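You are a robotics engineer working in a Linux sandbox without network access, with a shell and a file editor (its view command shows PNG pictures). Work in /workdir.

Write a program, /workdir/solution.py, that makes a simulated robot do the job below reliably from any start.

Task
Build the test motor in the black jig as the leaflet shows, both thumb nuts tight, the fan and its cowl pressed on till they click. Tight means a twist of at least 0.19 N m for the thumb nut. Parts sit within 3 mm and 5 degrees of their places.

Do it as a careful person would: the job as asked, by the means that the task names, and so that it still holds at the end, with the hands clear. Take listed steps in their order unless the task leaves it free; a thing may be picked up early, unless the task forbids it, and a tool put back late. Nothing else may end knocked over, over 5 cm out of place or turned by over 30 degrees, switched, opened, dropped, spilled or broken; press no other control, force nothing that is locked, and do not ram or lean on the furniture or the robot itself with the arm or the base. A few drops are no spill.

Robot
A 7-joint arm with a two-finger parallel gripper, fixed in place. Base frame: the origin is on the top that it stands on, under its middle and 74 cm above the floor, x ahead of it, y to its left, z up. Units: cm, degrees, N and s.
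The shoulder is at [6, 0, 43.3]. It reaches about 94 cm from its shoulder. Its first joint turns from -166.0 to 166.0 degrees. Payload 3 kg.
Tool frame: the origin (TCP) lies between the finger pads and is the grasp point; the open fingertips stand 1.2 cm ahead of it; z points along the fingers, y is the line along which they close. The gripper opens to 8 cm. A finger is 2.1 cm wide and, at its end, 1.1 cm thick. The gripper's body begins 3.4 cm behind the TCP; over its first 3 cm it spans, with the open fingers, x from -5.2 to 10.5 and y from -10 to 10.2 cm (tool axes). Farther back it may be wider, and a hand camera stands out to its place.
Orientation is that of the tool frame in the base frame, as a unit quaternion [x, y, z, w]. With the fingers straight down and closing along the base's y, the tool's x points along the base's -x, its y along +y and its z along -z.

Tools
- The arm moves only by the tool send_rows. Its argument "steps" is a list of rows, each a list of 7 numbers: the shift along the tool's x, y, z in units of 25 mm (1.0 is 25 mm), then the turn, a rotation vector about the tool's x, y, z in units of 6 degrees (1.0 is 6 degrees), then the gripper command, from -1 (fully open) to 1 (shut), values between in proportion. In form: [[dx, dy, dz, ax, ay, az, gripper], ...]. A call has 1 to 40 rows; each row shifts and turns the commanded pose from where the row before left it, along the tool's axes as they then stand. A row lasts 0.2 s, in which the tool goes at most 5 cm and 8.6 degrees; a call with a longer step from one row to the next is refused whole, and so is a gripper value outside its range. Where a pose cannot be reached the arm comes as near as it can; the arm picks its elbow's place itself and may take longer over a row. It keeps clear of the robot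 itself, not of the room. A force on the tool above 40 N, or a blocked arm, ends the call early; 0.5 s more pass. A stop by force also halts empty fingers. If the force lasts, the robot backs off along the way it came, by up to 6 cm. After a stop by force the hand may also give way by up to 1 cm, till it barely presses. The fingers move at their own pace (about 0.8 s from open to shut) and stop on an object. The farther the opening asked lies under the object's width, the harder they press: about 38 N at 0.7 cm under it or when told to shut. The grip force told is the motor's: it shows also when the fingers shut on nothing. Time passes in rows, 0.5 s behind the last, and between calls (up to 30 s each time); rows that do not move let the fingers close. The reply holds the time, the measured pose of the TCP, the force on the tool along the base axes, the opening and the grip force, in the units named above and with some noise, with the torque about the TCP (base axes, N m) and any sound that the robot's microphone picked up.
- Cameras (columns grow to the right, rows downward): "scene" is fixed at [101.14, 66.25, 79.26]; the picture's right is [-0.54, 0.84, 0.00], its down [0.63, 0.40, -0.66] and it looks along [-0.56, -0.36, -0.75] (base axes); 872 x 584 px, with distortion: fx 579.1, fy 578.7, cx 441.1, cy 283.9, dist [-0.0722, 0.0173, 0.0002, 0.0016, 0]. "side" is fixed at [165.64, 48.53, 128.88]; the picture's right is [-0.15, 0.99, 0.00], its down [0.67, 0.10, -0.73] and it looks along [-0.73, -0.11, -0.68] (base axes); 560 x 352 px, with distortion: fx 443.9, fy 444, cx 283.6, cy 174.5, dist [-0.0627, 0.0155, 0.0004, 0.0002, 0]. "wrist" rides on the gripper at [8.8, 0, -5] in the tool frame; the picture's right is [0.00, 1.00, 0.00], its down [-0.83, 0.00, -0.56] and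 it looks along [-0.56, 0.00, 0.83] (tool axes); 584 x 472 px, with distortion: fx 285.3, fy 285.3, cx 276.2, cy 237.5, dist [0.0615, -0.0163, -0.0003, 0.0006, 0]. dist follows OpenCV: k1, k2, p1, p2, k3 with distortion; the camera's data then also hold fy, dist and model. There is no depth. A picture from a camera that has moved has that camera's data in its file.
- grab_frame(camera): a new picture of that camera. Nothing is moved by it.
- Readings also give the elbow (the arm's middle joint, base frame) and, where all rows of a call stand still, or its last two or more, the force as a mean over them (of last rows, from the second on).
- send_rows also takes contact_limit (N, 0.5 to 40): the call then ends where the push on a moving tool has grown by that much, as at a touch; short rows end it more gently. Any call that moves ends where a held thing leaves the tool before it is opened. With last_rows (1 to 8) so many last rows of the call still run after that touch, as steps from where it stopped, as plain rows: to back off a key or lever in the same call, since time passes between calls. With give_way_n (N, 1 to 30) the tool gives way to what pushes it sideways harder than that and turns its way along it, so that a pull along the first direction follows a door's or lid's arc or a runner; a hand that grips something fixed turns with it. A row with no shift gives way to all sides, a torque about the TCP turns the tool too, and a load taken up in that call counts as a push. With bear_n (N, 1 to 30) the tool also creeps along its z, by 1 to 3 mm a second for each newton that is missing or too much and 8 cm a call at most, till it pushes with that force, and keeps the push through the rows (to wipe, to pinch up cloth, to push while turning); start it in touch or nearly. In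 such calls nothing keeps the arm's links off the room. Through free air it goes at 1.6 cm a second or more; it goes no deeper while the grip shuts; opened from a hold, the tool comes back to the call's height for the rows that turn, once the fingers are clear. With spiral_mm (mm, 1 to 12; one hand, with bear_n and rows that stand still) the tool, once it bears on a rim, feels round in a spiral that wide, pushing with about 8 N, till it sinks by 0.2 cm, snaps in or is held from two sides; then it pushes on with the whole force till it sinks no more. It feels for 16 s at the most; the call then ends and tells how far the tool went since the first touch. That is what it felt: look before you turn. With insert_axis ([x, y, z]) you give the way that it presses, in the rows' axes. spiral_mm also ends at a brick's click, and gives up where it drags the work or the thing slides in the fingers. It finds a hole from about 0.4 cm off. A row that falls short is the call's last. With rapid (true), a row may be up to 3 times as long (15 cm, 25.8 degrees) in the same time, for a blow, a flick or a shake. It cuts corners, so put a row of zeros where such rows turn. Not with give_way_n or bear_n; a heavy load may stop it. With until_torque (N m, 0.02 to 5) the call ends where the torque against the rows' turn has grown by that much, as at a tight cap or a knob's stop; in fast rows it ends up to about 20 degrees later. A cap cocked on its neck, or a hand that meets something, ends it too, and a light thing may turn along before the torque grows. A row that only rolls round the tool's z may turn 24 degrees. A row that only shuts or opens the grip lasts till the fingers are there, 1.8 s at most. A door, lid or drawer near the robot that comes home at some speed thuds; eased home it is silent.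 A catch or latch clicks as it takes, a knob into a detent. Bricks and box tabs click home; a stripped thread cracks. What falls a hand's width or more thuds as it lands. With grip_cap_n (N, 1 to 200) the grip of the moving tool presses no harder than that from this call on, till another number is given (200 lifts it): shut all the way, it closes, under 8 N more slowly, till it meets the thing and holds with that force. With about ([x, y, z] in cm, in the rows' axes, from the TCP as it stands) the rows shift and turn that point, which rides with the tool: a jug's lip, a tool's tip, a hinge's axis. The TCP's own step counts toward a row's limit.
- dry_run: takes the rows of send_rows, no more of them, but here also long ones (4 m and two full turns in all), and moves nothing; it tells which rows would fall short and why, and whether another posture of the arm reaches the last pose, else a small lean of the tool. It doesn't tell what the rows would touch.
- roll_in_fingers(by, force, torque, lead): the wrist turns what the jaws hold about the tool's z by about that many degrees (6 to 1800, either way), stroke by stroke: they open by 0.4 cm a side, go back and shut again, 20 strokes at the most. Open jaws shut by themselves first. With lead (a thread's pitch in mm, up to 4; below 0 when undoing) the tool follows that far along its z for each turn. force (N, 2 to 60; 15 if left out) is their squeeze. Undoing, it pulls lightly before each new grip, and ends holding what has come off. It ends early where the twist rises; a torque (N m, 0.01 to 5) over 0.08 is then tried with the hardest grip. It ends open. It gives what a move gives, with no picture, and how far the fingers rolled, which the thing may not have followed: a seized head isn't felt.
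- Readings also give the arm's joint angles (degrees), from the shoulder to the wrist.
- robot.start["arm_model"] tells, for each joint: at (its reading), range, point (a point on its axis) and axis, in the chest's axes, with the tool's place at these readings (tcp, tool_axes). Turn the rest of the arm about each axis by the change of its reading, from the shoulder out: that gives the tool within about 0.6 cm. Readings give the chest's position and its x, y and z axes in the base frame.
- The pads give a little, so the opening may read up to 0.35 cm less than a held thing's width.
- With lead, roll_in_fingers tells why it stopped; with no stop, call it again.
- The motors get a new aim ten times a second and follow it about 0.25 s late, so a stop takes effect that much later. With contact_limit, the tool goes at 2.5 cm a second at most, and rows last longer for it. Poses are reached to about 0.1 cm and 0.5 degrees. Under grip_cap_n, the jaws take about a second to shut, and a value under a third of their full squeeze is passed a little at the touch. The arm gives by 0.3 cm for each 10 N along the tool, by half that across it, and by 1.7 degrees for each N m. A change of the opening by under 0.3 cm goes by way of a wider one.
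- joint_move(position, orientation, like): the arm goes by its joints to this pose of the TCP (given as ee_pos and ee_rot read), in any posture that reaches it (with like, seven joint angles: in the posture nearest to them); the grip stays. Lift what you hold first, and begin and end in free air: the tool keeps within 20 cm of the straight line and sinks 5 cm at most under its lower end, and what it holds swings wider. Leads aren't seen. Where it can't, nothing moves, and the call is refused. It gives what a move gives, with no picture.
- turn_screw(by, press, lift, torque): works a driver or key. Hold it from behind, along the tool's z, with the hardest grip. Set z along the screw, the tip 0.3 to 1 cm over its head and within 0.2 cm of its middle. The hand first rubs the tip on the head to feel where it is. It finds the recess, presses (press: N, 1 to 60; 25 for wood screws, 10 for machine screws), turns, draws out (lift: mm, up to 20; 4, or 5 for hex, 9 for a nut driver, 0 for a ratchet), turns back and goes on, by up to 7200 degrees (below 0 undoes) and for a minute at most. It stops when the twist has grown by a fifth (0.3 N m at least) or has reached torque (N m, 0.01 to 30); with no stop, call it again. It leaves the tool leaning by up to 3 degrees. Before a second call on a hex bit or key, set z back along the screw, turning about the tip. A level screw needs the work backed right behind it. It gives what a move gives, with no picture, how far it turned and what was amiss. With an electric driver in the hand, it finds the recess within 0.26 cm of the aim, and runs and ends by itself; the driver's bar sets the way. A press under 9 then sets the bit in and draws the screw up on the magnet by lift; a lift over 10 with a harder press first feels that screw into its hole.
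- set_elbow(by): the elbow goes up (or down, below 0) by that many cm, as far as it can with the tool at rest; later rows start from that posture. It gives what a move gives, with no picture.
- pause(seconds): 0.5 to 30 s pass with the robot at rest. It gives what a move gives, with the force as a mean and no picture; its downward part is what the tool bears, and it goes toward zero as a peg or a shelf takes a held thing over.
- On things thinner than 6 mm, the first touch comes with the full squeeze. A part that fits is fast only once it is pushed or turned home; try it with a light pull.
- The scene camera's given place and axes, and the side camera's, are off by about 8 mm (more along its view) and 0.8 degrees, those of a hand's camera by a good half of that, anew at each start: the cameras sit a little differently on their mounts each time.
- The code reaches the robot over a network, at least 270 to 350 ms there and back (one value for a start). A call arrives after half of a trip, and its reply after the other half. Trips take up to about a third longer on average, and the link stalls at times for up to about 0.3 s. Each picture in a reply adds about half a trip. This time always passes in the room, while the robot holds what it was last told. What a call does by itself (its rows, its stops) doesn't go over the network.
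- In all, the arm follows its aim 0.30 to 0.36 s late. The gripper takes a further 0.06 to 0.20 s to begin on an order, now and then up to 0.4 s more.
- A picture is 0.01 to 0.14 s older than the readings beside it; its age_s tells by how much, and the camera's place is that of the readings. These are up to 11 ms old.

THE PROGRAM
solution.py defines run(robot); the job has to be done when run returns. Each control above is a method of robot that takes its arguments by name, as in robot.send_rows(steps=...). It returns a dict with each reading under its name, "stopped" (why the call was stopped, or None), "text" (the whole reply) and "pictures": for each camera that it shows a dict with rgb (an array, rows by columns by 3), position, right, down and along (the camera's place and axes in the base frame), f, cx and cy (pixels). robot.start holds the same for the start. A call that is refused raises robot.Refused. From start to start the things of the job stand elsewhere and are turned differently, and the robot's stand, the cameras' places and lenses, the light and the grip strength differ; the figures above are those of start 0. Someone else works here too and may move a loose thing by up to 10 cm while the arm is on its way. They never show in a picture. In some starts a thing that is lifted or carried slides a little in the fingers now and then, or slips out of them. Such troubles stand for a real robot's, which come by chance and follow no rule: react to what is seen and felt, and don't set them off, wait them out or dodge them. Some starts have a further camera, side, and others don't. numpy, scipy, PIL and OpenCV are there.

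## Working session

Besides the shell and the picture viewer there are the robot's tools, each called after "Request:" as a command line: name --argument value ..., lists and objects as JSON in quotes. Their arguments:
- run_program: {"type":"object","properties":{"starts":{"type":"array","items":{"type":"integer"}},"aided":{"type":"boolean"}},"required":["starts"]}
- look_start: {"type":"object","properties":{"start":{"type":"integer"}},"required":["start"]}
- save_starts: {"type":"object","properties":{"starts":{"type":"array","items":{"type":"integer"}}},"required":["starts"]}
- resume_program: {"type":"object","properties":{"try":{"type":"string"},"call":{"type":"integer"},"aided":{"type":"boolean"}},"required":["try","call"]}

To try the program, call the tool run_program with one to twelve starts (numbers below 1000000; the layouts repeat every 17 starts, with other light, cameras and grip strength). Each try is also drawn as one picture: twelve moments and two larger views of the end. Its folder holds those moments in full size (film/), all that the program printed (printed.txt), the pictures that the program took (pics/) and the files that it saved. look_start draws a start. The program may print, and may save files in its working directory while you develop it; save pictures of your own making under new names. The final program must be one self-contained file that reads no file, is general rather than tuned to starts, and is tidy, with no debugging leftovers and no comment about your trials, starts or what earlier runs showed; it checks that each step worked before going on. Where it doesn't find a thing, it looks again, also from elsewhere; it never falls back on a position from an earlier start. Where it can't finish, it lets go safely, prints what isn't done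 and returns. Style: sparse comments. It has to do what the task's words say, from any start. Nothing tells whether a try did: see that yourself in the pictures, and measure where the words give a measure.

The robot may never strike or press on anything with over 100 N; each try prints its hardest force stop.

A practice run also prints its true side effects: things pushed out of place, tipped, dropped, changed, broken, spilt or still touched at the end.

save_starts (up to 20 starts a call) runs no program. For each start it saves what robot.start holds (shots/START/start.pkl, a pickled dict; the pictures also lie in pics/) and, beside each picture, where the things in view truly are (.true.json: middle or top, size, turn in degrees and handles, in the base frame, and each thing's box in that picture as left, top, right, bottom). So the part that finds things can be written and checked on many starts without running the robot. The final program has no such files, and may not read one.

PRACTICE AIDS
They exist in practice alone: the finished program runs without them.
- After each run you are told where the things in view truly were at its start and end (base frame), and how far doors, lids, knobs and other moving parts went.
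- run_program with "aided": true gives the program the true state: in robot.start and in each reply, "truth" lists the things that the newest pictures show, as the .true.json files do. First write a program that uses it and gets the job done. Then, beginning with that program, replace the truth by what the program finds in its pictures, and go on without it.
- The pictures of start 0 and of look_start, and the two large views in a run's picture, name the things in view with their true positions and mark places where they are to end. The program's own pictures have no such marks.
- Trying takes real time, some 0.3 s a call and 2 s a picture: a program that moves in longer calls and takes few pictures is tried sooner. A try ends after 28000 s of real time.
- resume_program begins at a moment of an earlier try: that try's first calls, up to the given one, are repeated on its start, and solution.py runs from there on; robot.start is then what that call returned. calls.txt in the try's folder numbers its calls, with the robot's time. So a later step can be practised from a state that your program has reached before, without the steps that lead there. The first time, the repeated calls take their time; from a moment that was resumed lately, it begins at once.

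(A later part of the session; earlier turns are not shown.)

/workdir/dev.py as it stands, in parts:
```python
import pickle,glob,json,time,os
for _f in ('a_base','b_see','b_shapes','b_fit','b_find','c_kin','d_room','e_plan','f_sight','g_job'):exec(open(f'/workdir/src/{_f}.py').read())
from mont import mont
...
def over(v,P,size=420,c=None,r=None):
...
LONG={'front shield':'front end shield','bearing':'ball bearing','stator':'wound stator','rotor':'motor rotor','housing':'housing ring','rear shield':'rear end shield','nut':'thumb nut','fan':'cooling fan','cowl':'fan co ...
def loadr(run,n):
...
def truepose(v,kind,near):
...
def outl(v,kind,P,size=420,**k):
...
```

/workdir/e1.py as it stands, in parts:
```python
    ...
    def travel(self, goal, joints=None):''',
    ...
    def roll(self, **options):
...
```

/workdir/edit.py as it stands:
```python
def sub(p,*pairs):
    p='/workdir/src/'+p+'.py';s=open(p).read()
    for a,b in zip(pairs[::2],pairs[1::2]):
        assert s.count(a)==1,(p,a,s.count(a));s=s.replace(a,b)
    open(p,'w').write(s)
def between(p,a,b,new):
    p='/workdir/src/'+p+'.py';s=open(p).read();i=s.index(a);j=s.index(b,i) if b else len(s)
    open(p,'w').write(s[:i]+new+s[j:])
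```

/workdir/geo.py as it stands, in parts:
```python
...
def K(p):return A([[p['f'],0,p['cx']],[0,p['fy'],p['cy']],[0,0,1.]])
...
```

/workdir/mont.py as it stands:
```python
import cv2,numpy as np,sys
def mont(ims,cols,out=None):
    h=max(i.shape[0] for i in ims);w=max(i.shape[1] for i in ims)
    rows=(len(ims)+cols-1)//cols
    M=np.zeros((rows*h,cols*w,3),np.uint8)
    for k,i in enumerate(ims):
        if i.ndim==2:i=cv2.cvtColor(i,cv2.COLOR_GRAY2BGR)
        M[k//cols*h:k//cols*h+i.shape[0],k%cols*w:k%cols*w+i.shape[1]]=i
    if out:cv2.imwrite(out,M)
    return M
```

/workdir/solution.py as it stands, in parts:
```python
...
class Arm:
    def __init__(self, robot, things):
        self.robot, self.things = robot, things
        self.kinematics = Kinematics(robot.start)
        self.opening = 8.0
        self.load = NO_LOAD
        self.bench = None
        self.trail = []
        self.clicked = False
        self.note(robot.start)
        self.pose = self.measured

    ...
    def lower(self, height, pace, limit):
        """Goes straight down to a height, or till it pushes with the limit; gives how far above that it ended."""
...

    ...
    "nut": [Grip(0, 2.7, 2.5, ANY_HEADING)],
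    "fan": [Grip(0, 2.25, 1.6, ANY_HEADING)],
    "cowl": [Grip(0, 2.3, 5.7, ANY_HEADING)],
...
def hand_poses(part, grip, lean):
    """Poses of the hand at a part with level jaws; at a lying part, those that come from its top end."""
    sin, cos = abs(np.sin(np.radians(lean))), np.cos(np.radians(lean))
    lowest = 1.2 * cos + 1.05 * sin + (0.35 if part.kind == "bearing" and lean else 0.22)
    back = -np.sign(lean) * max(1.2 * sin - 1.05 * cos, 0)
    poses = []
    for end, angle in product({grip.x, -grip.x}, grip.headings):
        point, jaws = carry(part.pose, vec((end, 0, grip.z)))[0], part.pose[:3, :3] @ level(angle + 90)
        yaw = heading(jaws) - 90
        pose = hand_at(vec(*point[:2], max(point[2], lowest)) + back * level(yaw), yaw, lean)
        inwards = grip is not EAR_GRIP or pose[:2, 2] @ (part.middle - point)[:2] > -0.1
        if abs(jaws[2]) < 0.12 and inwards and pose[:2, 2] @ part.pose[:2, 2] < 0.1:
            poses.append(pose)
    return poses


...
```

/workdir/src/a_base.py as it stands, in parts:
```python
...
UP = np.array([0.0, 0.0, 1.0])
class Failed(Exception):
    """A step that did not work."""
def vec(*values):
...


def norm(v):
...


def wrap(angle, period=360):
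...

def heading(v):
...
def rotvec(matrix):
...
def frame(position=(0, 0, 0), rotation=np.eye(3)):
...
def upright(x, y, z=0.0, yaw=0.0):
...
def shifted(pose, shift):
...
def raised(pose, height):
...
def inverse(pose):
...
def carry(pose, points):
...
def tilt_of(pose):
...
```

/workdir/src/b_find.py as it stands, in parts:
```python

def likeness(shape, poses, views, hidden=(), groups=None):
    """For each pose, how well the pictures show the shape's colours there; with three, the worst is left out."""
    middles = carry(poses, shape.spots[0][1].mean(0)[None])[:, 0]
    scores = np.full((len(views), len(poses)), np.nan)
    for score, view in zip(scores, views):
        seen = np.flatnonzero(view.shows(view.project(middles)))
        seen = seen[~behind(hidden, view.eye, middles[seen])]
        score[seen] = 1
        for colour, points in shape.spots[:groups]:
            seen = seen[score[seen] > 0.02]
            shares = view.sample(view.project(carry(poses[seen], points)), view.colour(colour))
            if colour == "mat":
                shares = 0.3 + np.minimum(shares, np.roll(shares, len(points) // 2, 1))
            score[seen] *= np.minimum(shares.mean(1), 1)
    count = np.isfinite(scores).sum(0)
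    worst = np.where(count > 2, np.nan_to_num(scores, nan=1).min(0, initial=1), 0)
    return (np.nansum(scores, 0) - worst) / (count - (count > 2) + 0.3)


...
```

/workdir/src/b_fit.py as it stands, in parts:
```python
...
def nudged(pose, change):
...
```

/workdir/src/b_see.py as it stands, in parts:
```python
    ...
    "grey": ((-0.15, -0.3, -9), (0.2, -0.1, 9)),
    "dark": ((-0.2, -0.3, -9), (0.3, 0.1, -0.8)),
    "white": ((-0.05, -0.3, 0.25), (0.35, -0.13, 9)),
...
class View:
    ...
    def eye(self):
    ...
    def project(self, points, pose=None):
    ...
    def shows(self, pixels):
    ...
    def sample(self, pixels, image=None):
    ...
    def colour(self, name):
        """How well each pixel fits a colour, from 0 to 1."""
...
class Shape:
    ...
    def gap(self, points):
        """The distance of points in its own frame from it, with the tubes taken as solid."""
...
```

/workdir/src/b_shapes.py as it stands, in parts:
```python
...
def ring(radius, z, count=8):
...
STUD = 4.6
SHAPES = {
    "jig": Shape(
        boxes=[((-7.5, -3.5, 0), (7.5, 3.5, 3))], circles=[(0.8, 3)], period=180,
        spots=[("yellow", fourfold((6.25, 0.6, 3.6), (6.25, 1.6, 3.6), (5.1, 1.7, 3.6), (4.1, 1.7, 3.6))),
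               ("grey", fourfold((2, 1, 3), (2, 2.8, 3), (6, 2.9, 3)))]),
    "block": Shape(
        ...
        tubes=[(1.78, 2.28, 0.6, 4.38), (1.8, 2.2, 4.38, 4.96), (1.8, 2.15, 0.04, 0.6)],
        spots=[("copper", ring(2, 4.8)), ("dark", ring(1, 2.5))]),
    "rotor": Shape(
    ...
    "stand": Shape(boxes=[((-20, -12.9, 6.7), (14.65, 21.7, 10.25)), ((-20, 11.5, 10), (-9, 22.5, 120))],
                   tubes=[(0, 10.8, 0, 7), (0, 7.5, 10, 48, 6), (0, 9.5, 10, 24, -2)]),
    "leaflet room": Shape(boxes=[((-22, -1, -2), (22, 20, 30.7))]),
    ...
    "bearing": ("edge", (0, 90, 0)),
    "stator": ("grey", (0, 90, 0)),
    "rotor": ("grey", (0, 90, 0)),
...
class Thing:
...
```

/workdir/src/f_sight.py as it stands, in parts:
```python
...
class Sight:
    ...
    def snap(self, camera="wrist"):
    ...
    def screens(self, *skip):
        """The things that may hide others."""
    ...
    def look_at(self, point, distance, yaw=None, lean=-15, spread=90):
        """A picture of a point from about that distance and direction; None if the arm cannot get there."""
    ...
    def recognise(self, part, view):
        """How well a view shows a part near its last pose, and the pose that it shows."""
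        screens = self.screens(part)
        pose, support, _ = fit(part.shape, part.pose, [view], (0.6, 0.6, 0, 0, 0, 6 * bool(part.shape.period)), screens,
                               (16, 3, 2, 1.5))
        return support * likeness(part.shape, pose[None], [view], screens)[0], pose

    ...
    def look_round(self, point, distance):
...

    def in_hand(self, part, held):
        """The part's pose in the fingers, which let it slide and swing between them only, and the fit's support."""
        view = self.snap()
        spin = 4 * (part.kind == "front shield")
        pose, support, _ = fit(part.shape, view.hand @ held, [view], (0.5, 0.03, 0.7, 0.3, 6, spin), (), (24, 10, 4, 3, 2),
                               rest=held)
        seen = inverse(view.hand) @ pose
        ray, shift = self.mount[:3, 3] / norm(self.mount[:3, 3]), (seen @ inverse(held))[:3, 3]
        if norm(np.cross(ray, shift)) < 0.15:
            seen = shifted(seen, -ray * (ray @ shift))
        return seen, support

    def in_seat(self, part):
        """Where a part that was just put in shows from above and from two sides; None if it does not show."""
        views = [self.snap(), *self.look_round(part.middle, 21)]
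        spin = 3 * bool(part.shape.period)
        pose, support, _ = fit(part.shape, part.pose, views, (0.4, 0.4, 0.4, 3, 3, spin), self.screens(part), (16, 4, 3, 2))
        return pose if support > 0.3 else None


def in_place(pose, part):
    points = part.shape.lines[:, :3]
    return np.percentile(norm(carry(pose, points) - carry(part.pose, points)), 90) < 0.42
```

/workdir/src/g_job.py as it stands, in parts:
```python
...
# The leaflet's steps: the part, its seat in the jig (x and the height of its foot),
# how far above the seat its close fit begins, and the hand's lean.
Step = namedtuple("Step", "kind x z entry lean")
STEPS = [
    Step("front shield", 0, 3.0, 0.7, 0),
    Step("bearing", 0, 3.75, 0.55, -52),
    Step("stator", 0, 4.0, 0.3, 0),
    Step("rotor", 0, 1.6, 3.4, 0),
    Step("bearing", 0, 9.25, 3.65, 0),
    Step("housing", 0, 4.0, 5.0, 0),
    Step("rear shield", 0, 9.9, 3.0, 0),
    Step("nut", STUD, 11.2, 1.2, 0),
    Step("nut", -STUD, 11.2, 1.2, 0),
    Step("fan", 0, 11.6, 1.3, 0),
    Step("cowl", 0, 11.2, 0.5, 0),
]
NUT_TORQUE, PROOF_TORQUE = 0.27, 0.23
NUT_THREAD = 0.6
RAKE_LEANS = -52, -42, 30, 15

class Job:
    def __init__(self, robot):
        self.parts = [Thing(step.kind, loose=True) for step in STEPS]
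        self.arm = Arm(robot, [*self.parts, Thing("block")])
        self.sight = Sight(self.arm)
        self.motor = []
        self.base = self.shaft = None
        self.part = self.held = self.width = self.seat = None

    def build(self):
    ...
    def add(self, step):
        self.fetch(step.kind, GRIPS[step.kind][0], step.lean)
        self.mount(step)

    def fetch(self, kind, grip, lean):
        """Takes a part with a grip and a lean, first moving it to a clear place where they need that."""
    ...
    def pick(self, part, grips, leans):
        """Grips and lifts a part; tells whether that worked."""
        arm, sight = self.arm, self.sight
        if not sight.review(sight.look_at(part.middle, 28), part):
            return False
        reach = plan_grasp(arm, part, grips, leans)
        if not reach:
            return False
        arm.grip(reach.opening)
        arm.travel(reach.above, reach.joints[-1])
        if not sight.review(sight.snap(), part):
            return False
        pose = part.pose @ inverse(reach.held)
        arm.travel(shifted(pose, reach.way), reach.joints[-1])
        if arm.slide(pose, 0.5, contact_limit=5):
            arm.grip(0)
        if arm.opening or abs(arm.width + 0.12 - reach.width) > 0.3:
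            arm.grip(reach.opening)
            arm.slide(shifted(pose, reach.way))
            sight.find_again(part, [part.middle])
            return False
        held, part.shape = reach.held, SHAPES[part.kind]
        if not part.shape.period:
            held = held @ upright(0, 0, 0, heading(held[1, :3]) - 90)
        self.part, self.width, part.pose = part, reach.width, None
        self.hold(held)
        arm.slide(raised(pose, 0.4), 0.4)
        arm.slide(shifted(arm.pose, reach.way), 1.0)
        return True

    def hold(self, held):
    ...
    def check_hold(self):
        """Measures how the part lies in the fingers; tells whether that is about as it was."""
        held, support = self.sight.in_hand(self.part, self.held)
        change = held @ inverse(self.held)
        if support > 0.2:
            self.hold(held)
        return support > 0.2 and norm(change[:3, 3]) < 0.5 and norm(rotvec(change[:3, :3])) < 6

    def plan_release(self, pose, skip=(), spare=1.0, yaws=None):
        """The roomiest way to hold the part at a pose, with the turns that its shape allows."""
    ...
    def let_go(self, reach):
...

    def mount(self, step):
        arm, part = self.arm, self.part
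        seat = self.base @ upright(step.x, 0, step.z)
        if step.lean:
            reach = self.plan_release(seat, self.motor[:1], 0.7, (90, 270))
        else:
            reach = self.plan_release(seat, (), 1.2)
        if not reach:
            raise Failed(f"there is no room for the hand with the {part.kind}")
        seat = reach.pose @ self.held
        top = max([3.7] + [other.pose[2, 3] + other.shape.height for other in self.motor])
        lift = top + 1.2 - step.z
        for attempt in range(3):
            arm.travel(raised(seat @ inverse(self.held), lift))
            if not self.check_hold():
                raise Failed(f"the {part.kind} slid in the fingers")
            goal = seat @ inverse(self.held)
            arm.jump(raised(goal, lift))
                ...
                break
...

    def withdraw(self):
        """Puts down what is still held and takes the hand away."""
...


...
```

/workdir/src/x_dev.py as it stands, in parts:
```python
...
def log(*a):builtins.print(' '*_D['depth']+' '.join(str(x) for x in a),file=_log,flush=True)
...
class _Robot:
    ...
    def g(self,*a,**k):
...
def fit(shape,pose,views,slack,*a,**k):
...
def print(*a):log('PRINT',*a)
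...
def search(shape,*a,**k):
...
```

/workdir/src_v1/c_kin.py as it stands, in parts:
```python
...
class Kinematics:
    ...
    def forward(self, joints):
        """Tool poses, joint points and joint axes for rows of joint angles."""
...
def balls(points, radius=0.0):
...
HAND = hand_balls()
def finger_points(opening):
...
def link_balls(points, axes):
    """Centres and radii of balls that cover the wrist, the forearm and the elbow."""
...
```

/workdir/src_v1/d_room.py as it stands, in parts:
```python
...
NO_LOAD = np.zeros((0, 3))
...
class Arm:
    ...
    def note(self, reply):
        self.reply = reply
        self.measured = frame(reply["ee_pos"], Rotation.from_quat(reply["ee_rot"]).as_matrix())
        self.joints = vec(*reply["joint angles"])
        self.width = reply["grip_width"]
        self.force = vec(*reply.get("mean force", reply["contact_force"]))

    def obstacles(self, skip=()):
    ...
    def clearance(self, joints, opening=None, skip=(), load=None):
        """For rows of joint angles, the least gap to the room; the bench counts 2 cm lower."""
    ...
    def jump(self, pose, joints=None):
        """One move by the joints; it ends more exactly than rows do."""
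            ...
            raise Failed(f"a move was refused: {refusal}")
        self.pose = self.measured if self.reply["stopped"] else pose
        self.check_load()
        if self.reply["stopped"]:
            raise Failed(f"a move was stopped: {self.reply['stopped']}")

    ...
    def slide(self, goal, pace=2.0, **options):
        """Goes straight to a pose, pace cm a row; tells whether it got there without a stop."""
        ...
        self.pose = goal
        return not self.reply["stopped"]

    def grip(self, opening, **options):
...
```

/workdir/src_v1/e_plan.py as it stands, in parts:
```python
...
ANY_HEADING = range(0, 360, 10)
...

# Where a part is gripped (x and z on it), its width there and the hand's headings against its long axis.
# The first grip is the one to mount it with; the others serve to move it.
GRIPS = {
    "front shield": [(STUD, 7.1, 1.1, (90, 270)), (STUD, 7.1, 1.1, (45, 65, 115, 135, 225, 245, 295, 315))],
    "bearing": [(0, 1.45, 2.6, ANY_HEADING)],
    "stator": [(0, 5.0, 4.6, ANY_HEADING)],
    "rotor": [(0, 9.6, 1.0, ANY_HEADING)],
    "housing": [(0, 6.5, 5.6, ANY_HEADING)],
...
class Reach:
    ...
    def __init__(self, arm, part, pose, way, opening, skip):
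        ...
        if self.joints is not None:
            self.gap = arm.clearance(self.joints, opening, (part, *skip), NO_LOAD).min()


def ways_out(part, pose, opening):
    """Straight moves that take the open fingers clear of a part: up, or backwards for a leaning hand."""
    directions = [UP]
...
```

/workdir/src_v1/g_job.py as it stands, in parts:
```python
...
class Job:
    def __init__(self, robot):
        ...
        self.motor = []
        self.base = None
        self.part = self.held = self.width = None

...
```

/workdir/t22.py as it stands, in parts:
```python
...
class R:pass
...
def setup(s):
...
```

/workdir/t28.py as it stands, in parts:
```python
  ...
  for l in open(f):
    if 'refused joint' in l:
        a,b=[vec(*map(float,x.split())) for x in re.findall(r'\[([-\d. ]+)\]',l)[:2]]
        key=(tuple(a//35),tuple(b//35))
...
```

```bash
cd /workdir && grep -n -A14 "find_again\] #63" runs/021_start2/log.txt | cut -c1-170 | grep -v folded | head -12; grep -h "recognise" runs/021_start*/log.txt | awk '{k=$3; if($4=="shield"){k=k"_s";m=$6}else m=$5; a[k]=a[k]" "m} END{for(k in a)print k":"a[k]}' | cut -c1-420
```

```text
9:[find_again] #63 stator
10- search v32 merit 0.04 [61.58  5.96  0.  ] yaw 0.0 tilt 0.0
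11- search v32 merit 0.01 [50.41  0.05  6.28] yaw -89.7 tilt 90.0
14- search v42 merit 0.09 [61.6   5.98  0.  ] yaw 0.0 tilt 0.0
15- search v42 merit 0.01 [ 38.95 -38.22   2.28] yaw 102.4 tilt 90.0
17- search v45 merit 0.09 [61.6   5.98  0.  ] yaw 0.0 tilt 0.0
18- search v45 merit 0.01 [ 38.95 -38.22   2.28] yaw 102.4 tilt 90.0
19- !! find_again Failed the stator was not found
20-PRINT Trying again: the stator was not found.
21-[find_again] #93 stator
22- search v47 merit 0.07 [61.63  5.81  0.  ] yaw 0.0 tilt 0.0
23- search v47 merit 0.00 [46.06  7.2   2.28] yaw -180.0 tilt 90.0
rotor: 0.40 0.42 0.56 0.46 0.41 0.25 0.51 0.25 0.46 0.28 0.50 0.35 0.52 0.29
front_s: 0.41 0.41 0.50 0.44 0.44 0.31 0.38 0.36 0.49 0.41 0.29 0.29 0.33
fan: 0.05 0.02 0.06 0.55 0.43 0.60 0.44 0.62 0.26 0.65 0.29 0.61 0.24 0.63 0.27 0.63 0.32 0.65 0.28 0.64 0.29 0.60 0.27 0.64 0.32 0.63 0.28 0.63 0.29 0.62 0.27 0.65 0.30 0.64 0.29 0.65 0.27 0.59 0.31 0.63 0.30 0.62 0.28 0.62 0.29 0.66 0.33 0.63 0.33 0.65 0.30 0.60 0.26 0.66 0.31 0.67 0.24 0.64 0.32 0.66 0.31 0.64 0.25 0.63 0.27 0.62 0.27 0.64 0.28 0.64 0.25 0.61 0.28 0.63 0.27 0.61 0.28 0.66 0.27 0.66 0.26 0.67 0.28 
nut: 0.04 0.40 0.41 0.59 0.41 0.49 0.51 0.11 0.52 0.47 0.44 0.00 0.52 0.48 0.66 0.49 0.45 0.46 0.53 0.38 0.46 0.50 0.38 0.36 0.41 0.38 0.47 0.33 0.50 0.44 0.37 0.36 0.11 0.57 0.27 0.34 0.00 0.50 0.40 0.45 0.32 0.42 0.23 0.56 0.39 0.43 0.28
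stator: 0.00 0.12 0.05 0.17 0.29 0.13 0.07 0.14 0.39 0.17 0.09 0.17 0.24 0.09 0.22 0.15 0.25 0.17
rear_s: 0.49 0.44 0.44 0.31 0.38 0.34 0.40 0.34 0.42 0.39 0.13 0.14 0.15 0.14 0.14 0.15 0.15 0.13 0.43 0.34 0.42 0.40 0.53 0.48 0.10 0.43 0.34 0.43 0.37
bearing: 0.70 0.53 0.25 0.68 0.48 0.70 0.41 0.70 0.31 0.37 0.51 0.59 0.51 0.27 0.58 0.53 0.60 0.38 0.70 0.43 0.68 0.40 0.65 0.39 0.05 0.28 0.54 0.56 0.58
cowl: 0.59 0.21 0.60 0.18 0.45 0.63 0.18 0.57 0.29 0.16 0.58 0.19
housing: 0.67 0.46 0.66 0.45 0.62 0.50 0.62 0.53 0.60 0.50 0.64 0.50 0.54 0.53 0.58 0.61 0.38 0.55 0.00 0.60 0.53
```

```bash
cd /workdir && cat > t29.py <<'EOF'
from dev import *
import sys
kind=sys.argv[1]
rows=[];ims=[]
for run in sorted(glob.glob('runs/02[01]_start*')):
    run=run[5:];best=[]
    for n in range(2,60):
        if not os.path.exists(f'runs/{run}/v{n:03d}.pkl'):break
        v=loadr(run,n)
        if v.d['camera']!='wrist' or n<19 or v.d['held']:continue
        T=[t for t in v.truth if t['name']==LONG[kind] and t['foot_top_z'][0]<.3]
        if not T:continue
        P=truepose(v,kind,vec(*T[0]['centre']));p=Thing(kind,P)
        if norm(p.middle-v.eye)>40 or v.shows(v.project(carry(P,p.shape.lines[:,:3]))).mean()<.9:continue
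        best.append((run,n))
    rows+=best[::max(len(best)//3,1)][:3]
pickle.dump(rows,open(f'/tmp/{kind}.pkl','wb'))
for run,n in rows:
    v=loadr(run,n);P=truepose(v,kind,v.eye);S=SHAPES[kind]
    P,s,_=fit(S,P,[v],(.6,.6,0,0,0,0),(),(16,3,2,1.5));v.colour('mat')
    tn=[np.median(np.array([v.sample(v.project(carry(P,pts)),t) for t in v.maps['tones']]),1).round(2) for c,pts in S.spots]
    print(run[4:],n,'%.0f sup %.2f'%(norm(v.eye-P[:3,3]),s),[round(float(v.sample(v.project(carry(P,pts)),v.colour(c)).mean()),2) for c,pts in S.spots],*tn)
    ims.append(over(v,carry(P,np.vstack([p for c,p in S.spots]+[ring(2.4,0,2)])),170))
ims=ims[::2][:18];ims+=[ims[0]*0]*(-len(ims)%6)
cv2.imwrite('v/a.png',np.vstack([np.hstack(ims[i:i+6]) for i in range(0,len(ims),6)]))
EOF
python3 t29.py stator | awk 'NR%2==1'
```

```text
start0 29 37 sup 0.62 [1.0, 0.5] [ 1.51 -0.22 -0.56] [ 0.53 -0.14 -1.23]
start0 36 32 sup 0.53 [1.0, 1.0] [ 1.41 -0.21 -0.44] [ 0.01 -0.09 -1.17]
start12 30 41 sup 0.78 [0.98, 0.42] [ 1.39 -0.23 -0.84] [ 0.81 -0.07 -1.4 ]
start14 26 37 sup 0.60 [1.0, 0.0] [ 0.8  -0.13  0.29] [ 0.86 -0.19 -1.17]
start14 51 35 sup 0.65 [1.0, 0.43] [ 1.33 -0.23 -0.41] [ 0.85 -0.14 -1.39]
start8 24 34 sup 0.56 [1.0, 0.46] [ 1.4  -0.24 -0.53] [ 0.38 -0.17 -1.53]
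start1 26 37 sup 0.65 [0.96, 0.45] [ 1.27 -0.18 -0.18] [ 0.72 -0.13 -1.23]
start1 39 34 sup 0.57 [1.0, 0.58] [ 1.32 -0.25 -0.47] [ 0.32 -0.09 -1.73]
start15 32 30 sup 0.56 [1.0, 0.55] [ 1.41 -0.22 -0.43] [ 0.3  -0.17 -1.88]
start2 22 34 sup 0.46 [0.93, 0.36] [ 0.53 -0.16  0.64] [ 0.31 -0.18 -0.81]
start2 46 37 sup 0.54 [1.0, 0.24] [ 0.93 -0.16  0.36] [ 0.94 -0.15 -1.07]
start4 26 32 sup 0.57 [1.0, 0.38] [ 1.48 -0.19 -0.14] [ 1.13 -0.09 -0.98]
start6 21 27 sup 0.64 [0.87, 0.38] [ 1.46 -0.15 -0.68] [ 0.84 -0.08 -1.54]
start6 33 17 sup 0.53 [0.76, 0.25] [ 1.52 -0.14 -0.26] [ 0.46 -0.15 -1.75]
start9 26 34 sup 0.54 [1.0, 0.37] [ 1.3  -0.19 -0.19] [ 0.87 -0.09 -1.37]
```

View /workdir/v/a.png

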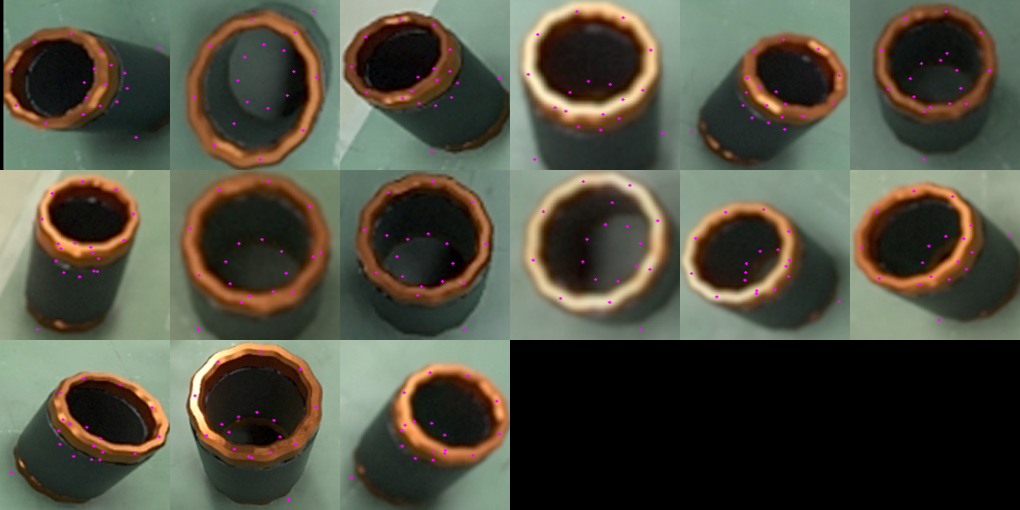

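```bash
cd /workdir && python3 - <<'EOF'
from edit import *
sub('b_shapes','("dark", ring(1, 2.5))','("dark", ring(0.7, 4.6))','"stator": ("grey",','"stator": ("dark",')
sub('b_see','"dark": ((-0.2, -0.3, -9), (0.3, 0.1, -0.8)),','"dark": ((-0.2, -0.3, -9), (1.5, 0.1, -0.7)),')
EOF
python3 t29.py stator | cut -d'[' -f2 | tr '\n' ' '; cat > t30.py <<'EOF'
from dev import *
S=SHAPES['rear shield'];ims=[]
for run,n in [('021_start4',k) for k in (61,62,67,68,73,74)]:
    v=loadr(run,n);P=[t for t in v.things if t.kind=='rear shield'][0].pose;T=truepose(v,'rear shield',P[:3,3])
    out=[]
    for sl,re in((6,(16,3,2,1.5)),(15,(16,3,2,1.5)),(15,(24,10,3,2,1.5))):
        Q,s,_=fit(S,P,[v],(.6,.6,0,0,0,sl),(),re);out.append('%.2f %.1f'%(s,wrap(heading(Q[:3,0])-heading(T[:3,0]),180)))
    print(n,'prior %.1f'%wrap(heading(P[:3,0])-heading(T[:3,0]),180),out)
    ims.append(outl(v,'rear shield',P,240))
for run,n in [('021_start4',k) for k in (63,64,69,70,75)]+[('021_start6',66)]:
    v=loadr(run,n);H=v.d['held'][1];T=truepose(v,'rear shield',v.hand[:3,3]);out=[]
    for sl in (0,6,14):
        Q,s,_=fit(S,v.hand@H,[v],(.5,.03,.7,.3,6,sl),(),(24,10,4,3,2),rest=H);out.append('%.2f %.1f t%.1f'%(s,wrap(heading(Q[:3,0])-heading(T[:3,0]),180),tilt_of(Q)))
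    print(n,out);ims.append(outl(v,'rear shield',Q,240))
cv2.imwrite('v/a.png',np.vstack([np.hstack(ims[i:i+4]) for i in range(0,12,4)]))
EOF
python3 t30.py
```

```text
1.0, 1.0]  1.0, 1.0]  1.0, 1.0]  0.91, 1.0]  0.98, 0.78]  0.95, 0.95]  1.0, 0.76]  1.0, 1.0]  1.0, 1.0]  0.99, 0.93]  1.0, 1.0]  1.0, 1.0]  0.96, 0.82]  1.0, 1.0]  1.0, 1.0]  0.92, 0.95]  1.0, 1.0]  0.94, 0.94]  0.93, 0.79]  1.0, 1.0]  1.0, 1.0]  0.78, 0.4]  1.0, 1.0]  0.89, 0.97]  0.87, 1.0]  1.0, 1.0]  0.76, 0.88]  1.0, 1.0]  1.0, 1.0]  1.0, 1.0]  61 prior 0.5 ['0.54 0.5', '0.54 0.5', '0.54 0.5']
62 prior 0.5 ['0.51 0.5', '0.51 0.5', '0.50 0.5']
67 prior -10.0 ['0.34 -10.9', '0.55 0.3', '0.55 0.3']
68 prior -10.9 ['0.37 -9.9', '0.31 -23.3', '0.50 0.6']
73 prior -11.0 ['0.38 -11.3', '0.54 -0.1', '0.53 -0.1']
74 prior -11.3 ['0.37 -10.0', '0.33 -24.0', '0.35 -8.6']
63 ['0.20 -7.9 t3.8', '0.27 -14.8 t0.7', '0.46 -0.1 t0.3']
64 ['0.31 -10.9 t9.3', '0.29 -10.9 t10.3', '0.31 -0.5 t8.4']
69 ['0.28 -10.9 t0.3', '0.29 -4.8 t1.6', '0.29 -21.0 t0.3']
70 ['0.26 -11.0 t9.8', '0.26 -11.4 t9.8', '0.21 -2.4 t9.4']
75 ['0.30 -9.9 t1.7', '0.30 -8.9 t0.6', '0.45 0.0 t0.3']
66 ['0.54 0.1 t0.4', '0.54 0.1 t0.4', '0.55 0.1 t0.4']
```

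View /workdir/v/a.png

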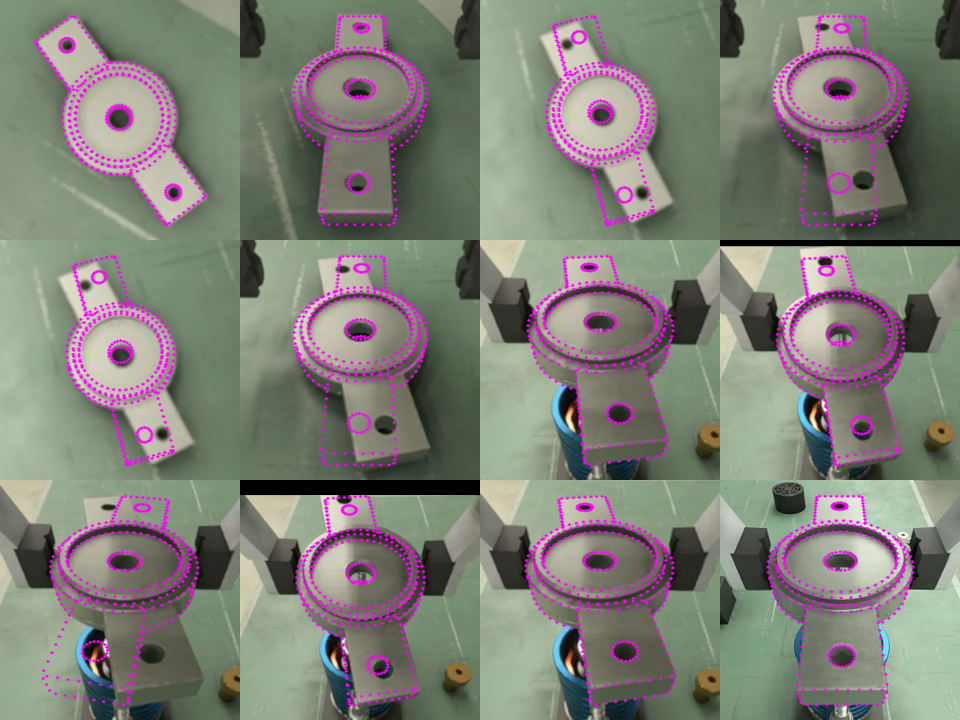

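```bash
cd /workdir && cat > t31.py <<'EOF'
from t22 import *
import re
arm,parts,B=setup(1);K=arm.kinematics;stand=arm.things[0]
def rep(q):
    T,P,A=K.forward(np.atleast_2d(q));hand=np.vstack([HAND,balls(finger_points(3))]);c,r=link_balls(P,A)
    C=np.vstack([carry(T[0],hand[:,:3]),c[0]]);R=np.r_[hand[:,3],r];g=stand.shape.gap(C)-R;i=g.argmin()
    gl=g[len(hand):]
    return '%.2f ball %s r%.1f at %s | links %s lean %.0f'%(g[i],hand[i,:3].round(1) if i<len(hand) else i-len(hand),R[i],C[i].round(1),gl.round(1),180-tilt_of(T[0]))
seen=set()
for f in sorted(glob.glob('runs/02[01]*/log.txt')):
  for l in open(f):
    if 'refused joint' in l:
        a,b=[vec(*map(float,x.split())) for x in re.findall(r'\[([-\d. ]+)\]',l)[:2]]
        if tuple(b//12) in seen or b[3]<150:continue
        seen.add(tuple(b//12));print(f[5:16],b.astype(int),rep(b))
EOF
python3 t31.py; grep -h "robot's body" runs/0*/log.txt | cut -c1-60 | wc -l; grep -n "pick\] \|pick True" runs/021_start1/log.txt | tail -14 | cut -c1-100; grep "^ *4[12][0-9]\b\|^ *35[5-7]\b" runs/021_start1/calls.txt | cut -c1-220 | head -5
```

```text
021_start1/ [  0  36   1 161   1  36   0] 0.83 ball [10.6  0.  -5.1] r0.0 at [14.3  0.6 16.9] | links [ 7.9  9.1 10.5 12.1 12.9 15.3 13.9] lean 53
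021_start1/ [ -31   74   80  166  -82   93 -150] 4.32 ball [1.  2.6 1.2] r0.0 at [15.  21.  14.5] | links [11.3  5.3 12.9  4.5 11.1 14.8 14.4] lean 25
021_start1/ [  0  28   1 164   1  40   0] 1.00 ball [ 1.  -2.6  1.2] r0.0 at [15.7 -2.   8.5] | links [ 8.1  9.4 10.9 11.6 11.6 14.3 14.2] lean 52
021_start1/ [  0  36   1 161   1  35   0] 0.97 ball [10.6  0.  -5.1] r0.0 at [14.4  0.6 16.7] | links [ 7.9  9.1 10.6 12.1 12.9 15.3 13.9] lean 52
021_start4/ [ 39 -17   7 163   3  34   4] 7.54 ball 6 r10.0 at [ 4.2 -0.  75.9] | links [13.  14.2 17.4 11.6 11.7 14.8  7.5] lean 0
021_start4/ [ 57 -17 -13 163  -7  34  11] 10.54 ball 3 r6.0 at [17.2 18.3 56.8] | links [13.  13.1 17.4 10.5 11.6 16.6 10.8] lean 0
6
124: [pick] #271 nut [34.39 13.66  0.  ] yaw 0.0 tilt 0.0 leans 1
128: pick True w 2.42 lean 0
142:  [pick] #303 nut [22.96  6.73  0.  ] yaw 0.0 tilt 0.0 leans 9
147:  pick True w 2.42 lean 30
152: [pick] #322 nut [68.03  6.04 -0.  ] yaw 0.1 tilt 0.0 leans 1
155: pick True w 2.39 lean 0
170:  [pick] #354 fan [16.96  0.54  0.  ] yaw 0.0 tilt 0.0 leans 9
198:  [pick] #380 fan [16.89  0.65  0.  ] yaw 0.0 tilt 0.0 leans 9
225:  [pick] #406 fan [17.06  0.55  0.  ] yaw 0.0 tilt 0.0 leans 9
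241:  pick True w 1.44 lean 52
246: [pick] #433 fan [68.03  6.04  0.  ] yaw 60.1 tilt 0.0 leans 1
249: pick True w 1.45 lean 0
260: [pick] #461 cowl [29.42 26.38  0.  ] yaw 0.0 tilt 0.0 leans 1
263: pick True w 5.61 lean 0
355 1014.5 s send_rows
356 1017.2 s joint_move
357 1021.0 s send_rows
410 1241.3 s grab_frame
411 1243.5 s joint_move
```

```bash
cd /workdir && python3 - <<'EOF'
from edit import *
sub('b_fit','''def likeness(''','''def refit(shape, pose, views, slack, hidden, reaches, rest=None):
    """A fit that also tries starts beyond its slack, for as long as they do better; gives the pose and its support."""
    rest = shape.rest if rest is None else rest
    hops = [sign * 1.4 * hop for hop in np.diag(slack) for sign in (-1, 1) if hop.max() > 0.4]
    best = fit(shape, pose, views, slack, hidden, reaches, rest=rest)
    for _ in range(3):
        starts = [nudged(base @ inverse(rest), hop) @ rest for hop in hops for base in (pose, best[0])]
        other = max((fit(shape, start, views, slack, hidden, reaches, rest=rest) for start in starts), key=lambda found: found[1])
        if other[1] < best[1] + 0.05:
            break
        best = other
    return best[:2]


def likeness(''')
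EOF
cat > t32.py <<'EOF'
from dev import *
import re,sys
rng=np.random.default_rng(1);cases={}
for f in sorted(glob.glob('runs/021*/log.txt')):
    run=f.split('/')[1]
    for l in open(f):
        m=re.search(r'in_hand v(\d+) sup ([\d.]+)',l)
        if m and float(m[2])>.4:
            d=pickle.load(open(f'runs/{run}/v{int(m[1]):03d}.pkl','rb'));k=d['held'][0]+('L' if tilt_of(d['held'][1])<140 else '')
            cases.setdefault(k,[]).append((run,int(m[1])))
for k,c in cases.items():
    errs=[];t0=time.time();sups=[];cnt=0
    for run,n in c[::max(len(c)//5,1)][:5]:
        v=loadr(run,n);kind,H=v.d['held'];S=SHAPES[kind];sl=(.5,.03,.6,.3,6,6*bool(S.period));pts=S.lines[:,:3]
        T,s0,_=fit(S,v.hand@H,[v],sl,(),(24,10,4,3,2),rest=H);H=inverse(v.hand)@T
        for j in range(4):
            x=rng.uniform(-1,1,6)*(.5,0,.8,0,14,14*bool(S.period))*(j>0);G=nudged(np.eye(4),x)@H
            Q,s=refit(S,v.hand@G,[v],sl,(),(24,10,4,3,2),rest=G);cnt+=1
            errs.append(np.percentile(norm(carry(Q,pts)-carry(T,pts)),90));sups.append(s-s0)
    e=np.array(errs);print(k,'%.1fs'%((time.time()-t0)/cnt),'still',e[::4].round(2),'slid',np.sort(np.delete(e,np.s_[::4]))[-7:].round(2),'dsup of bad',np.array(sups)[e>.25].round(2),flush=True)
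EOF
python3 t32.py
```

```text
Traceback (most recent call last):
  File "<stdin>", line 2, in <module>
  File "/workdir/edit.py", line 4, in sub
    assert s.count(a)==1,(p,a,s.count(a));s=s.replace(a,b)
           ^^^^^^^^^^^^^
AssertionError: ('/workdir/src/b_fit.py', 'def likeness(', 0)
Traceback (most recent call last):
  File "/workdir/t32.py", line 18, in <module>
    Q,s=refit(S,v.hand@G,[v],sl,(),(24,10,4,3,2),rest=G);cnt+=1
        ^^^^^
NameError: name 'refit' is not defined. Did you mean: 'exit'?
```

```bash
cd /workdir && cat >> src/b_fit.py <<'EOF'


def refit(shape, pose, views, slack, hidden, reaches, rest=None):
    """A fit that also tries starts beyond its slack, for as long as they do better; gives the pose and its support."""
    rest = shape.rest if rest is None else rest
    hops = [sign * 1.4 * hop for hop in np.diag(slack) for sign in (-1, 1) if hop.max() > 0.4]
    best = fit(shape, pose, views, slack, hidden, reaches, rest=rest)
    for bases in ([pose, best[0]], None, None):
        starts = [nudged(base @ inverse(rest), hop) @ rest for hop in hops for base in bases or best[:1]]
        other = max((fit(shape, start, views, slack, hidden, reaches, rest=rest) for start in starts), key=lambda found: found[1])
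        if other[1] < best[1] + 0.05:
            break
        best = other
    return best[:2]
EOF
python3 t32.py
```

```text
front shield 2.0s still [0.04 0.12 0.04 0.08 0.05] slid [0.04 0.07 0.09 0.12 0.12 0.12 0.13] dsup of bad []
bearingL 0.4s still [0.09 0.05 0.02 0.01 0.03] slid [0.04 0.06 0.07 0.09 0.16 0.17 0.17] dsup of bad []
stator 0.7s still [0.01 0.01 0.01 0.01 0.01] slid [0.01 0.01 0.01 0.01 0.01 0.02 0.94] dsup of bad [-0.05]
rotor 0.5s still [0.14 0.02 0.08 0.01 0.11] slid [0.02 0.03 0.07 0.08 0.09 0.13 0.15] dsup of bad []
bearing 0.3s still [0.03 0.03 0.03 0.01 0.03] slid [0.03 0.03 0.03 0.04 0.04 0.07 0.69] dsup of bad [0.03]
housing 0.5s still [0.01 0.01 0.16 0.23 0.01] slid [0.01 0.01 0.01 0.01 0.15 0.15 0.16] dsup of bad []
rear shield 1.2s still [0.02 0.01 0.   0.01 0.01] slid [0.02 0.02 0.02 0.02 0.02 0.04 0.04] dsup of bad []
nut 0.3s still [0.01 0.01 0.01 0.01 0.01] slid [0.01 0.01 0.02 0.02 0.02 0.02 0.03] dsup of bad []
fanL 0.3s still [0.01 0.  ] slid [0.01 0.01 0.01 0.02 0.02 0.02] dsup of bad []
fan 0.3s still [0.01 0.01 0.02 0.03] slid [0.02 0.02 0.02 0.03 0.04 0.05 0.06] dsup of bad []
cowl 0.7s still [0.   0.01 0.   0.   0.  ] slid [0.   0.   0.   0.   0.   0.01 0.01] dsup of bad []
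nutL 0.4s still [0.06 0.46] slid [0.   0.02 0.06 0.08 0.28 0.49] dsup of bad [ 0.07 -0.02 -0.03]
```

```bash
cd /workdir && cat > e2.py <<'EOF'
from edit import *
sub('b_shapes','(0, 7.5, 10, 48, 6), (0, 9.5, 10, 24, -2)','(0, 8.5, 10, 48, 6), (0, 10, 10, 24, -2)')
sub('d_room','''        self.trail = []
''','''        self.trail, self.mishaps = [], []
''','''        self.reply = reply
''','''        self.reply = reply
        self.stopped = reply.get("stopped") or "out of reach" * ("out of reach" in reply.get("text", ""))
''','''        self.force = vec(*reply.get("mean force", reply["contact_force"]))
''','',
'''self.pose = self.measured if self.reply["stopped"] else pose''','''self.pose = self.measured if self.stopped else pose''',
'''        if self.reply["stopped"]:
            raise Failed(f"a move was stopped: {self.reply['stopped']}")''','''        if self.stopped:
            raise Failed(f"a move was stopped: {self.stopped}")''',
'''        if self.reply["stopped"]:
            done =''','''        if "out of reach" in self.stopped:
            goal = self.measured
        elif self.stopped:
            done =''','''return not self.reply["stopped"]''','''return not self.stopped''')
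sub('e_plan','''# Where a part is gripped (x and z on it), its width there and the hand's headings against its long axis.
# The first grip is the one to mount it with; the others serve to move it.
Grip = namedtuple("Grip", "x z width headings")''','''# Where a part is gripped (x and z on it), its width there, the hand's headings against its long axis and
# the height that the fingertips stay over. The first grip is the one to mount it with; the others serve to move it.
Grip = namedtuple("Grip", "x z width headings floor", defaults=[0])''',
'[Grip(0, 2.25, 1.6, ANY_HEADING)]','[Grip(0, 2.25, 1.6, ANY_HEADING, 0.8)]',
'lowest = 1.2 * cos','lowest = grip.floor + 1.2 * cos',
'''            self.gap = arm.clearance(self.joints, opening, (part, *skip), NO_LOAD).min()
''','''            self.gap = arm.clearance(self.joints, opening, (part, *skip), NO_LOAD).min()
        for mishap in arm.mishaps:
            if norm(mishap[:3, 3] - pose[:3, 3]) < 1.5 and norm(rotvec(mishap[:3, :3].T @ pose[:3, :3])) < 14:
                self.gap = min(self.gap, 1.5) - 0.4
''')
between('f_sight','    def in_hand(self, part, held):',None,'''    def in_hand(self, part, held):
        """The part's pose in the fingers, which let it slide and turn between them only, and the fit's support."""
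        view, spin = self.snap(), 6 * bool(part.shape.period)
        pose, support = refit(part.shape, view.hand @ held, [view], (0.5, 0.03, 0.6, 0.3, 6, spin), self.screens(part),
                              (24, 10, 4, 3, 2), held)
        seen = inverse(view.hand) @ pose
        ray, shift = self.mount[:3, 3] / norm(self.mount[:3, 3]), (seen @ inverse(held))[:3, 3]
        if norm(np.cross(ray, shift)) < 0.15:
            seen = shifted(seen, -ray * (ray @ shift))
        return seen, support

    def in_seat(self, part):
        """Where a part that was just put in shows from two sides and from here; None if it does not show."""
        views, spin = [self.snap(), *self.look_round(part.middle, 21)], 3 * bool(part.shape.period)
        pose, support, _ = fit(part.shape, part.pose, views, (0.4, 0.4, 0.4, 3, 3, spin), self.screens(part), (16, 4, 3, 2))
        return pose if support > 0.3 else None


def offset(shape, pose, other):
    """How far a part's edges lie apart in two poses, leaving out the turns that its shape allows."""
    change, points = inverse(other) @ pose, shape.lines[:, :3]
    yaw = heading(change[:3, 0])
    change = change @ upright(0, 0, 0, (wrap(yaw, shape.period) if shape.period else 0) - yaw)
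    return np.percentile(norm(carry(change, points) - points), 90)
''')
sub('f_sight','''        screens = self.screens(part)
        pose, support, _ = fit(part.shape, part.pose, [view], (0.6, 0.6, 0, 0, 0, 6 * bool(part.shape.period)), screens,
                               (16, 3, 2, 1.5))
''','''        screens, spin = self.screens(part), 6 * bool(part.shape.period)
        pose, support = (refit if spin else fit)(part.shape, part.pose, [view], (0.6, 0.6, 0, 0, 0, spin), screens,
                                                 (16, 3, 2, 1.5))[:2]
''')
sub('g_job','''        self.part = self.held = self.width = self.seat = None
''','''        self.part = self.held = self.taken = self.width = None
''','self.base = self.shaft = None','self.base = None',
'''NUT_THREAD = 0.6
''','''FASTENED = "nut", "fan", "cowl"
SEATED = 0.42
''','''# how far above the seat its close fit begins, and the hand's lean.
Step = namedtuple("Step", "kind x z entry lean")''','''# how far above the seat its close fit begins, how far above it a light push may end, and the hand's lean.
Step = namedtuple("Step", "kind x z entry play lean", defaults=[0.27, 0])''',
'3.0, 0.7, 0)','3.0, 0.7)','3.75, 0.55, -52)','3.75, 0.55, 0.47, -52)','4.0, 0.3, 0)','4.0, 0.3)','1.6, 3.4, 0)','1.6, 3.4)','9.25, 3.65, 0)','9.25, 3.65)',
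'4.0, 5.0, 0)','4.0, 5.0)','9.9, 3.0, 0)','9.9, 3.0)','"nut", STUD, 11.2, 1.2, 0)','"nut", STUD, 11.2, 1.2, 0.87)','-STUD, 11.2, 1.2, 0)','-STUD, 11.2, 1.2, 0.87)',
'11.6, 1.3, 0)','11.6, 1.3, 0.77)','11.2, 0.5, 0)','11.2, 0.5, 0.37)',
'''        self.fetch(step.kind, GRIPS[step.kind][0], step.lean)
        self.mount(step)
''','''        seat = self.base @ upright(step.x, 0, step.z)
        part = min((part for part in self.parts if part.loose and part.kind == step.kind),
                   key=lambda part: offset(part.shape, part.pose, seat))
        if step.kind in FASTENED or offset(part.shape, part.pose, seat) > SEATED:
            self.fetch(step.kind, GRIPS[step.kind][0], step.lean)
            part = self.part
            self.mount(step, seat)
        if step.kind not in FASTENED:
            self.inspect(part, seat)
        part.loose = False
        self.motor.append(part)
''','''        arm.grip(reach.opening)
        arm.travel(reach.above, reach.joints[-1])
''','''        arm.mishaps.append(reach.pose)
        arm.grip(reach.opening)
        arm.travel(reach.above, reach.joints[-1])
''','''        self.part, self.width, part.pose = part, reach.width, None
        self.hold(held)
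        arm.slide(raised(pose, 0.4), 0.4)
''','''        self.part, self.taken, self.width, part.pose = part, held, reach.width, None
        self.hold(held)
        arm.mishaps.pop()
        if not arm.slide(raised(pose, 0.5), 0.25, contact_limit=8):
            self.let_go(reach)
            raise Failed(f"the {part.kind} is stuck")
''','''        """Measures how the part lies in the fingers; tells whether that is about as it was."""
        held, support = self.sight.in_hand(self.part, self.held)
        change = held @ inverse(self.held)
        if support > 0.2:
            self.hold(held)
        return support > 0.2 and norm(change[:3, 3]) < 0.5 and norm(rotvec(change[:3, :3])) < 6
''','''        """Measures how the part lies in the fingers; gives how far it has shifted since the last time."""
        before = self.held
        held, support = self.sight.in_hand(self.part, before)
        if support < 0.2:
            return np.inf
        self.hold(held)
        return offset(self.part.shape, held, before)

    def holds_well(self):
        """Whether the part lies in the fingers nearly as it was taken; a nut has to lie along the wrist's axis."""
        x, _, z = (self.held @ inverse(self.taken))[:3, 3]
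        tilt = tilt_of(inverse(self.taken) @ self.held)
        return abs(z) < 0.7 and (abs(x) < 0.25 and tilt < 4 if self.part.kind == "nut" else abs(x) < 0.6 and tilt < 10)
''')
between('g_job','    def mount(self, step):','    def withdraw(','''    def mount(self, step, seat):
        arm, part = self.arm, self.part
        top = max([3.7] + [other.pose[2, 3] + other.shape.height for other in self.motor])
        lift = top + 1.2 - step.z
        skip, spare, yaws = (self.motor[:1], 0.7, (90, 270)) if step.lean else ((), 1.2, None)
        reach = self.plan_release(seat, skip, spare, yaws)
        if not reach:
            raise Failed(f"there is no room for the hand with the {part.kind}")
        seat = reach.pose @ self.held
        for attempt in range(4):
            arm.travel(raised(reach.pose, lift))
            reach = self.check_hold() < np.inf and self.holds_well() and self.plan_release(seat, skip, spare, [0])
            if not reach:
                raise Failed(f"the {part.kind} slid in the fingers")
            arm.jump(raised(reach.pose, lift))
            if self.insert(step, reach.pose, attempt > 0):
                break
            arm.slide(raised(arm.pose, reach.pose[2, 3] + lift - arm.pose[2, 3]), 0.5)
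        else:
            raise Failed(f"the {part.kind} did not go in")
        if step.kind == "nut":
            self.tighten(seat, lift)
        reach.way = UP * (max(top, step.z + part.shape.height) + 3.2 - reach.pose[2, 3])
        self.let_go(reach)
        part.pose = seat

    def insert(self, step, goal, feel):
        """Lowers the held part into its seat, if need be feeling round for it; tells whether it got there."""
        arm, depth = self.arm, goal[2, 3]

        def sinks(force):
            return arm.lower(depth - 0.5, 0.25, force) - 0.5 < step.play

        arm.clicked = False
        if arm.slide(raised(goal, step.entry + 0.5), 0.5, contact_limit=5):
            arm.jump(raised(goal, step.entry + 0.5))
        if not (sinks(4) or sinks(7)):
            if not feel:
                return False
            arm.rows([[0] * 6] * 3, bear_n=8, spiral_mm=4, insert_axis=(-UP @ arm.pose[:3, :3]).tolist())
            arm.pose = frame(arm.measured[:3, 3], arm.pose[:3, :3])
            if not sinks(4) or not arm.clicked and self.check_hold() > 0.35:
                return False
        if step.kind in ("fan", "cowl"):
            arm.lower(depth - 1.0, 0.15, 10 if arm.clicked else 22)
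            return arm.clicked
        return True

    def tighten(self, seat, lift):
        """Runs a nut down its stud and proves its twist with a slow turn; takes it off again if it binds on the way."""
        arm = self.arm
        for count in range(12):
            arm.roll(by=1800, lead=1, torque=NUT_TORQUE, force=25)
            if count > 1 or "twist" in arm.stopped:
                arm.grip(0)
                arm.rows([[0, 0, 0, 0, 0, 0.15]] * 40, until_torque=PROOF_TORQUE)
                arm.pose = arm.measured
                if "torque" in arm.stopped:
                    self.hold(inverse(arm.pose) @ seat)
                    self.check_hold()
                    if count > 1 or (arm.pose @ self.held)[2, 3] < seat[2, 3] + SEATED:
                        return
                    break
        for _ in range(8):
            arm.roll(by=-1800, lead=-1, force=25)
            if arm.width < self.width + 0.3:
                arm.grip(0)
                arm.slide(raised(arm.pose, lift), 0.5, contact_limit=6)
                raise Failed("the nut did not run down its stud")
        self.hold(inverse(arm.pose) @ seat)

    def inspect(self, part, seat):
        arm, sight = self.arm, self.sight
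        arm.grip(8)
        arm.jump(arm.pose)
        part.pose = sight.in_seat(part)
        if part.pose is None or offset(part.shape, part.pose, seat) > SEATED:
            raise Failed(f"the {part.kind} does not sit in its place")
        part.pose = seat @ upright(0, 0, 0, 180 * (part.pose[:3, 0] @ seat[:3, 0] < 0))
        if part.kind == "front shield":
            views = [sight.look_at(part.middle, 19, heading(seat[:3, 0]) + turned, -25) for turned in (-60, 60)]
            part.pose, _, _ = fit(part.shape, seat, list(filter(None, views)), (0.3, 0.3, 0, 0, 0, 3),
                                  sight.screens(part), (16, 4, 3, 2))
            self.base = raised(part.pose, -seat[2, 3])

''')
EOF
python3 e2.py; grep -h "fit sup" runs/021_start*/log.txt | awk '{print $4}' | sort -n | head -12 | tr '\n' ' '; grep -h -B3 "heard: snap" runs/021_start{1,9,15}/log.txt | grep "#" | cut -c1-130
```

```text
0.42 0.42 0.43 0.43 0.44 0.44 0.47 0.47 0.48 0.49 0.49 0.50  #450 1339s send_rows 4 [49.88 15.94 14.88] F [ 0.3 -0.2 -0.9] w 1.45 stopped in row 5: 
 #451 1341s send_rows 4 [49.72 16.04 13.79] F [ 0.6  0.6 -2.6] w 1.45 stopped in row 7:  heard: snap
[mount] #471 cowl 1791s real
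 #479 1385s send_rows 4 [49.95 16.08 13.63] F [ 0.1 -1.5 -1.6] w 5.61 stopped in row 6:  heard: snap
 #382 1078s send_rows 4 [49.91 -3.97 14.98] F [-0.3 -0.4  0.1] w 1.48 stopped in row 5: 
 #383 1080s send_rows 4 [49.92 -3.95 14.95] F [ 0.7 -0.5 -0.5] w 1.48 stopped in row 2: 
 #384 1083s send_rows 8 4 [49.98 -3.94 13.91] F [-0.9 -1.   2.3] w 1.48 stopped in row 3: it sank and bears again, or is held from
[mount] #404 cowl 1590s real
 #412 1130s send_rows 4 [50.01 -4.12 13.53] F [ 2.4 -0.1 -3.8] w 5.61 stopped in row 6:  heard: snap
 #396 1080s send_rows 4 [39.62 31.03 15.03] F [ 1.5  0.7 -0.1] w 1.48 stopped in row 6: 
 #397 1082s send_rows 4 [39.47 31.22 13.79] F [ 1.4 -0.1  1.2] w 1.48 stopped in row 7:  heard: snap
[mount] #417 cowl 1568s real
 #424 1126s send_rows 4 [39.54 31.09 13.64] F [ 0.6  1.6 -2. ] w 5.52 stopped in row 6:  heard: snap
```

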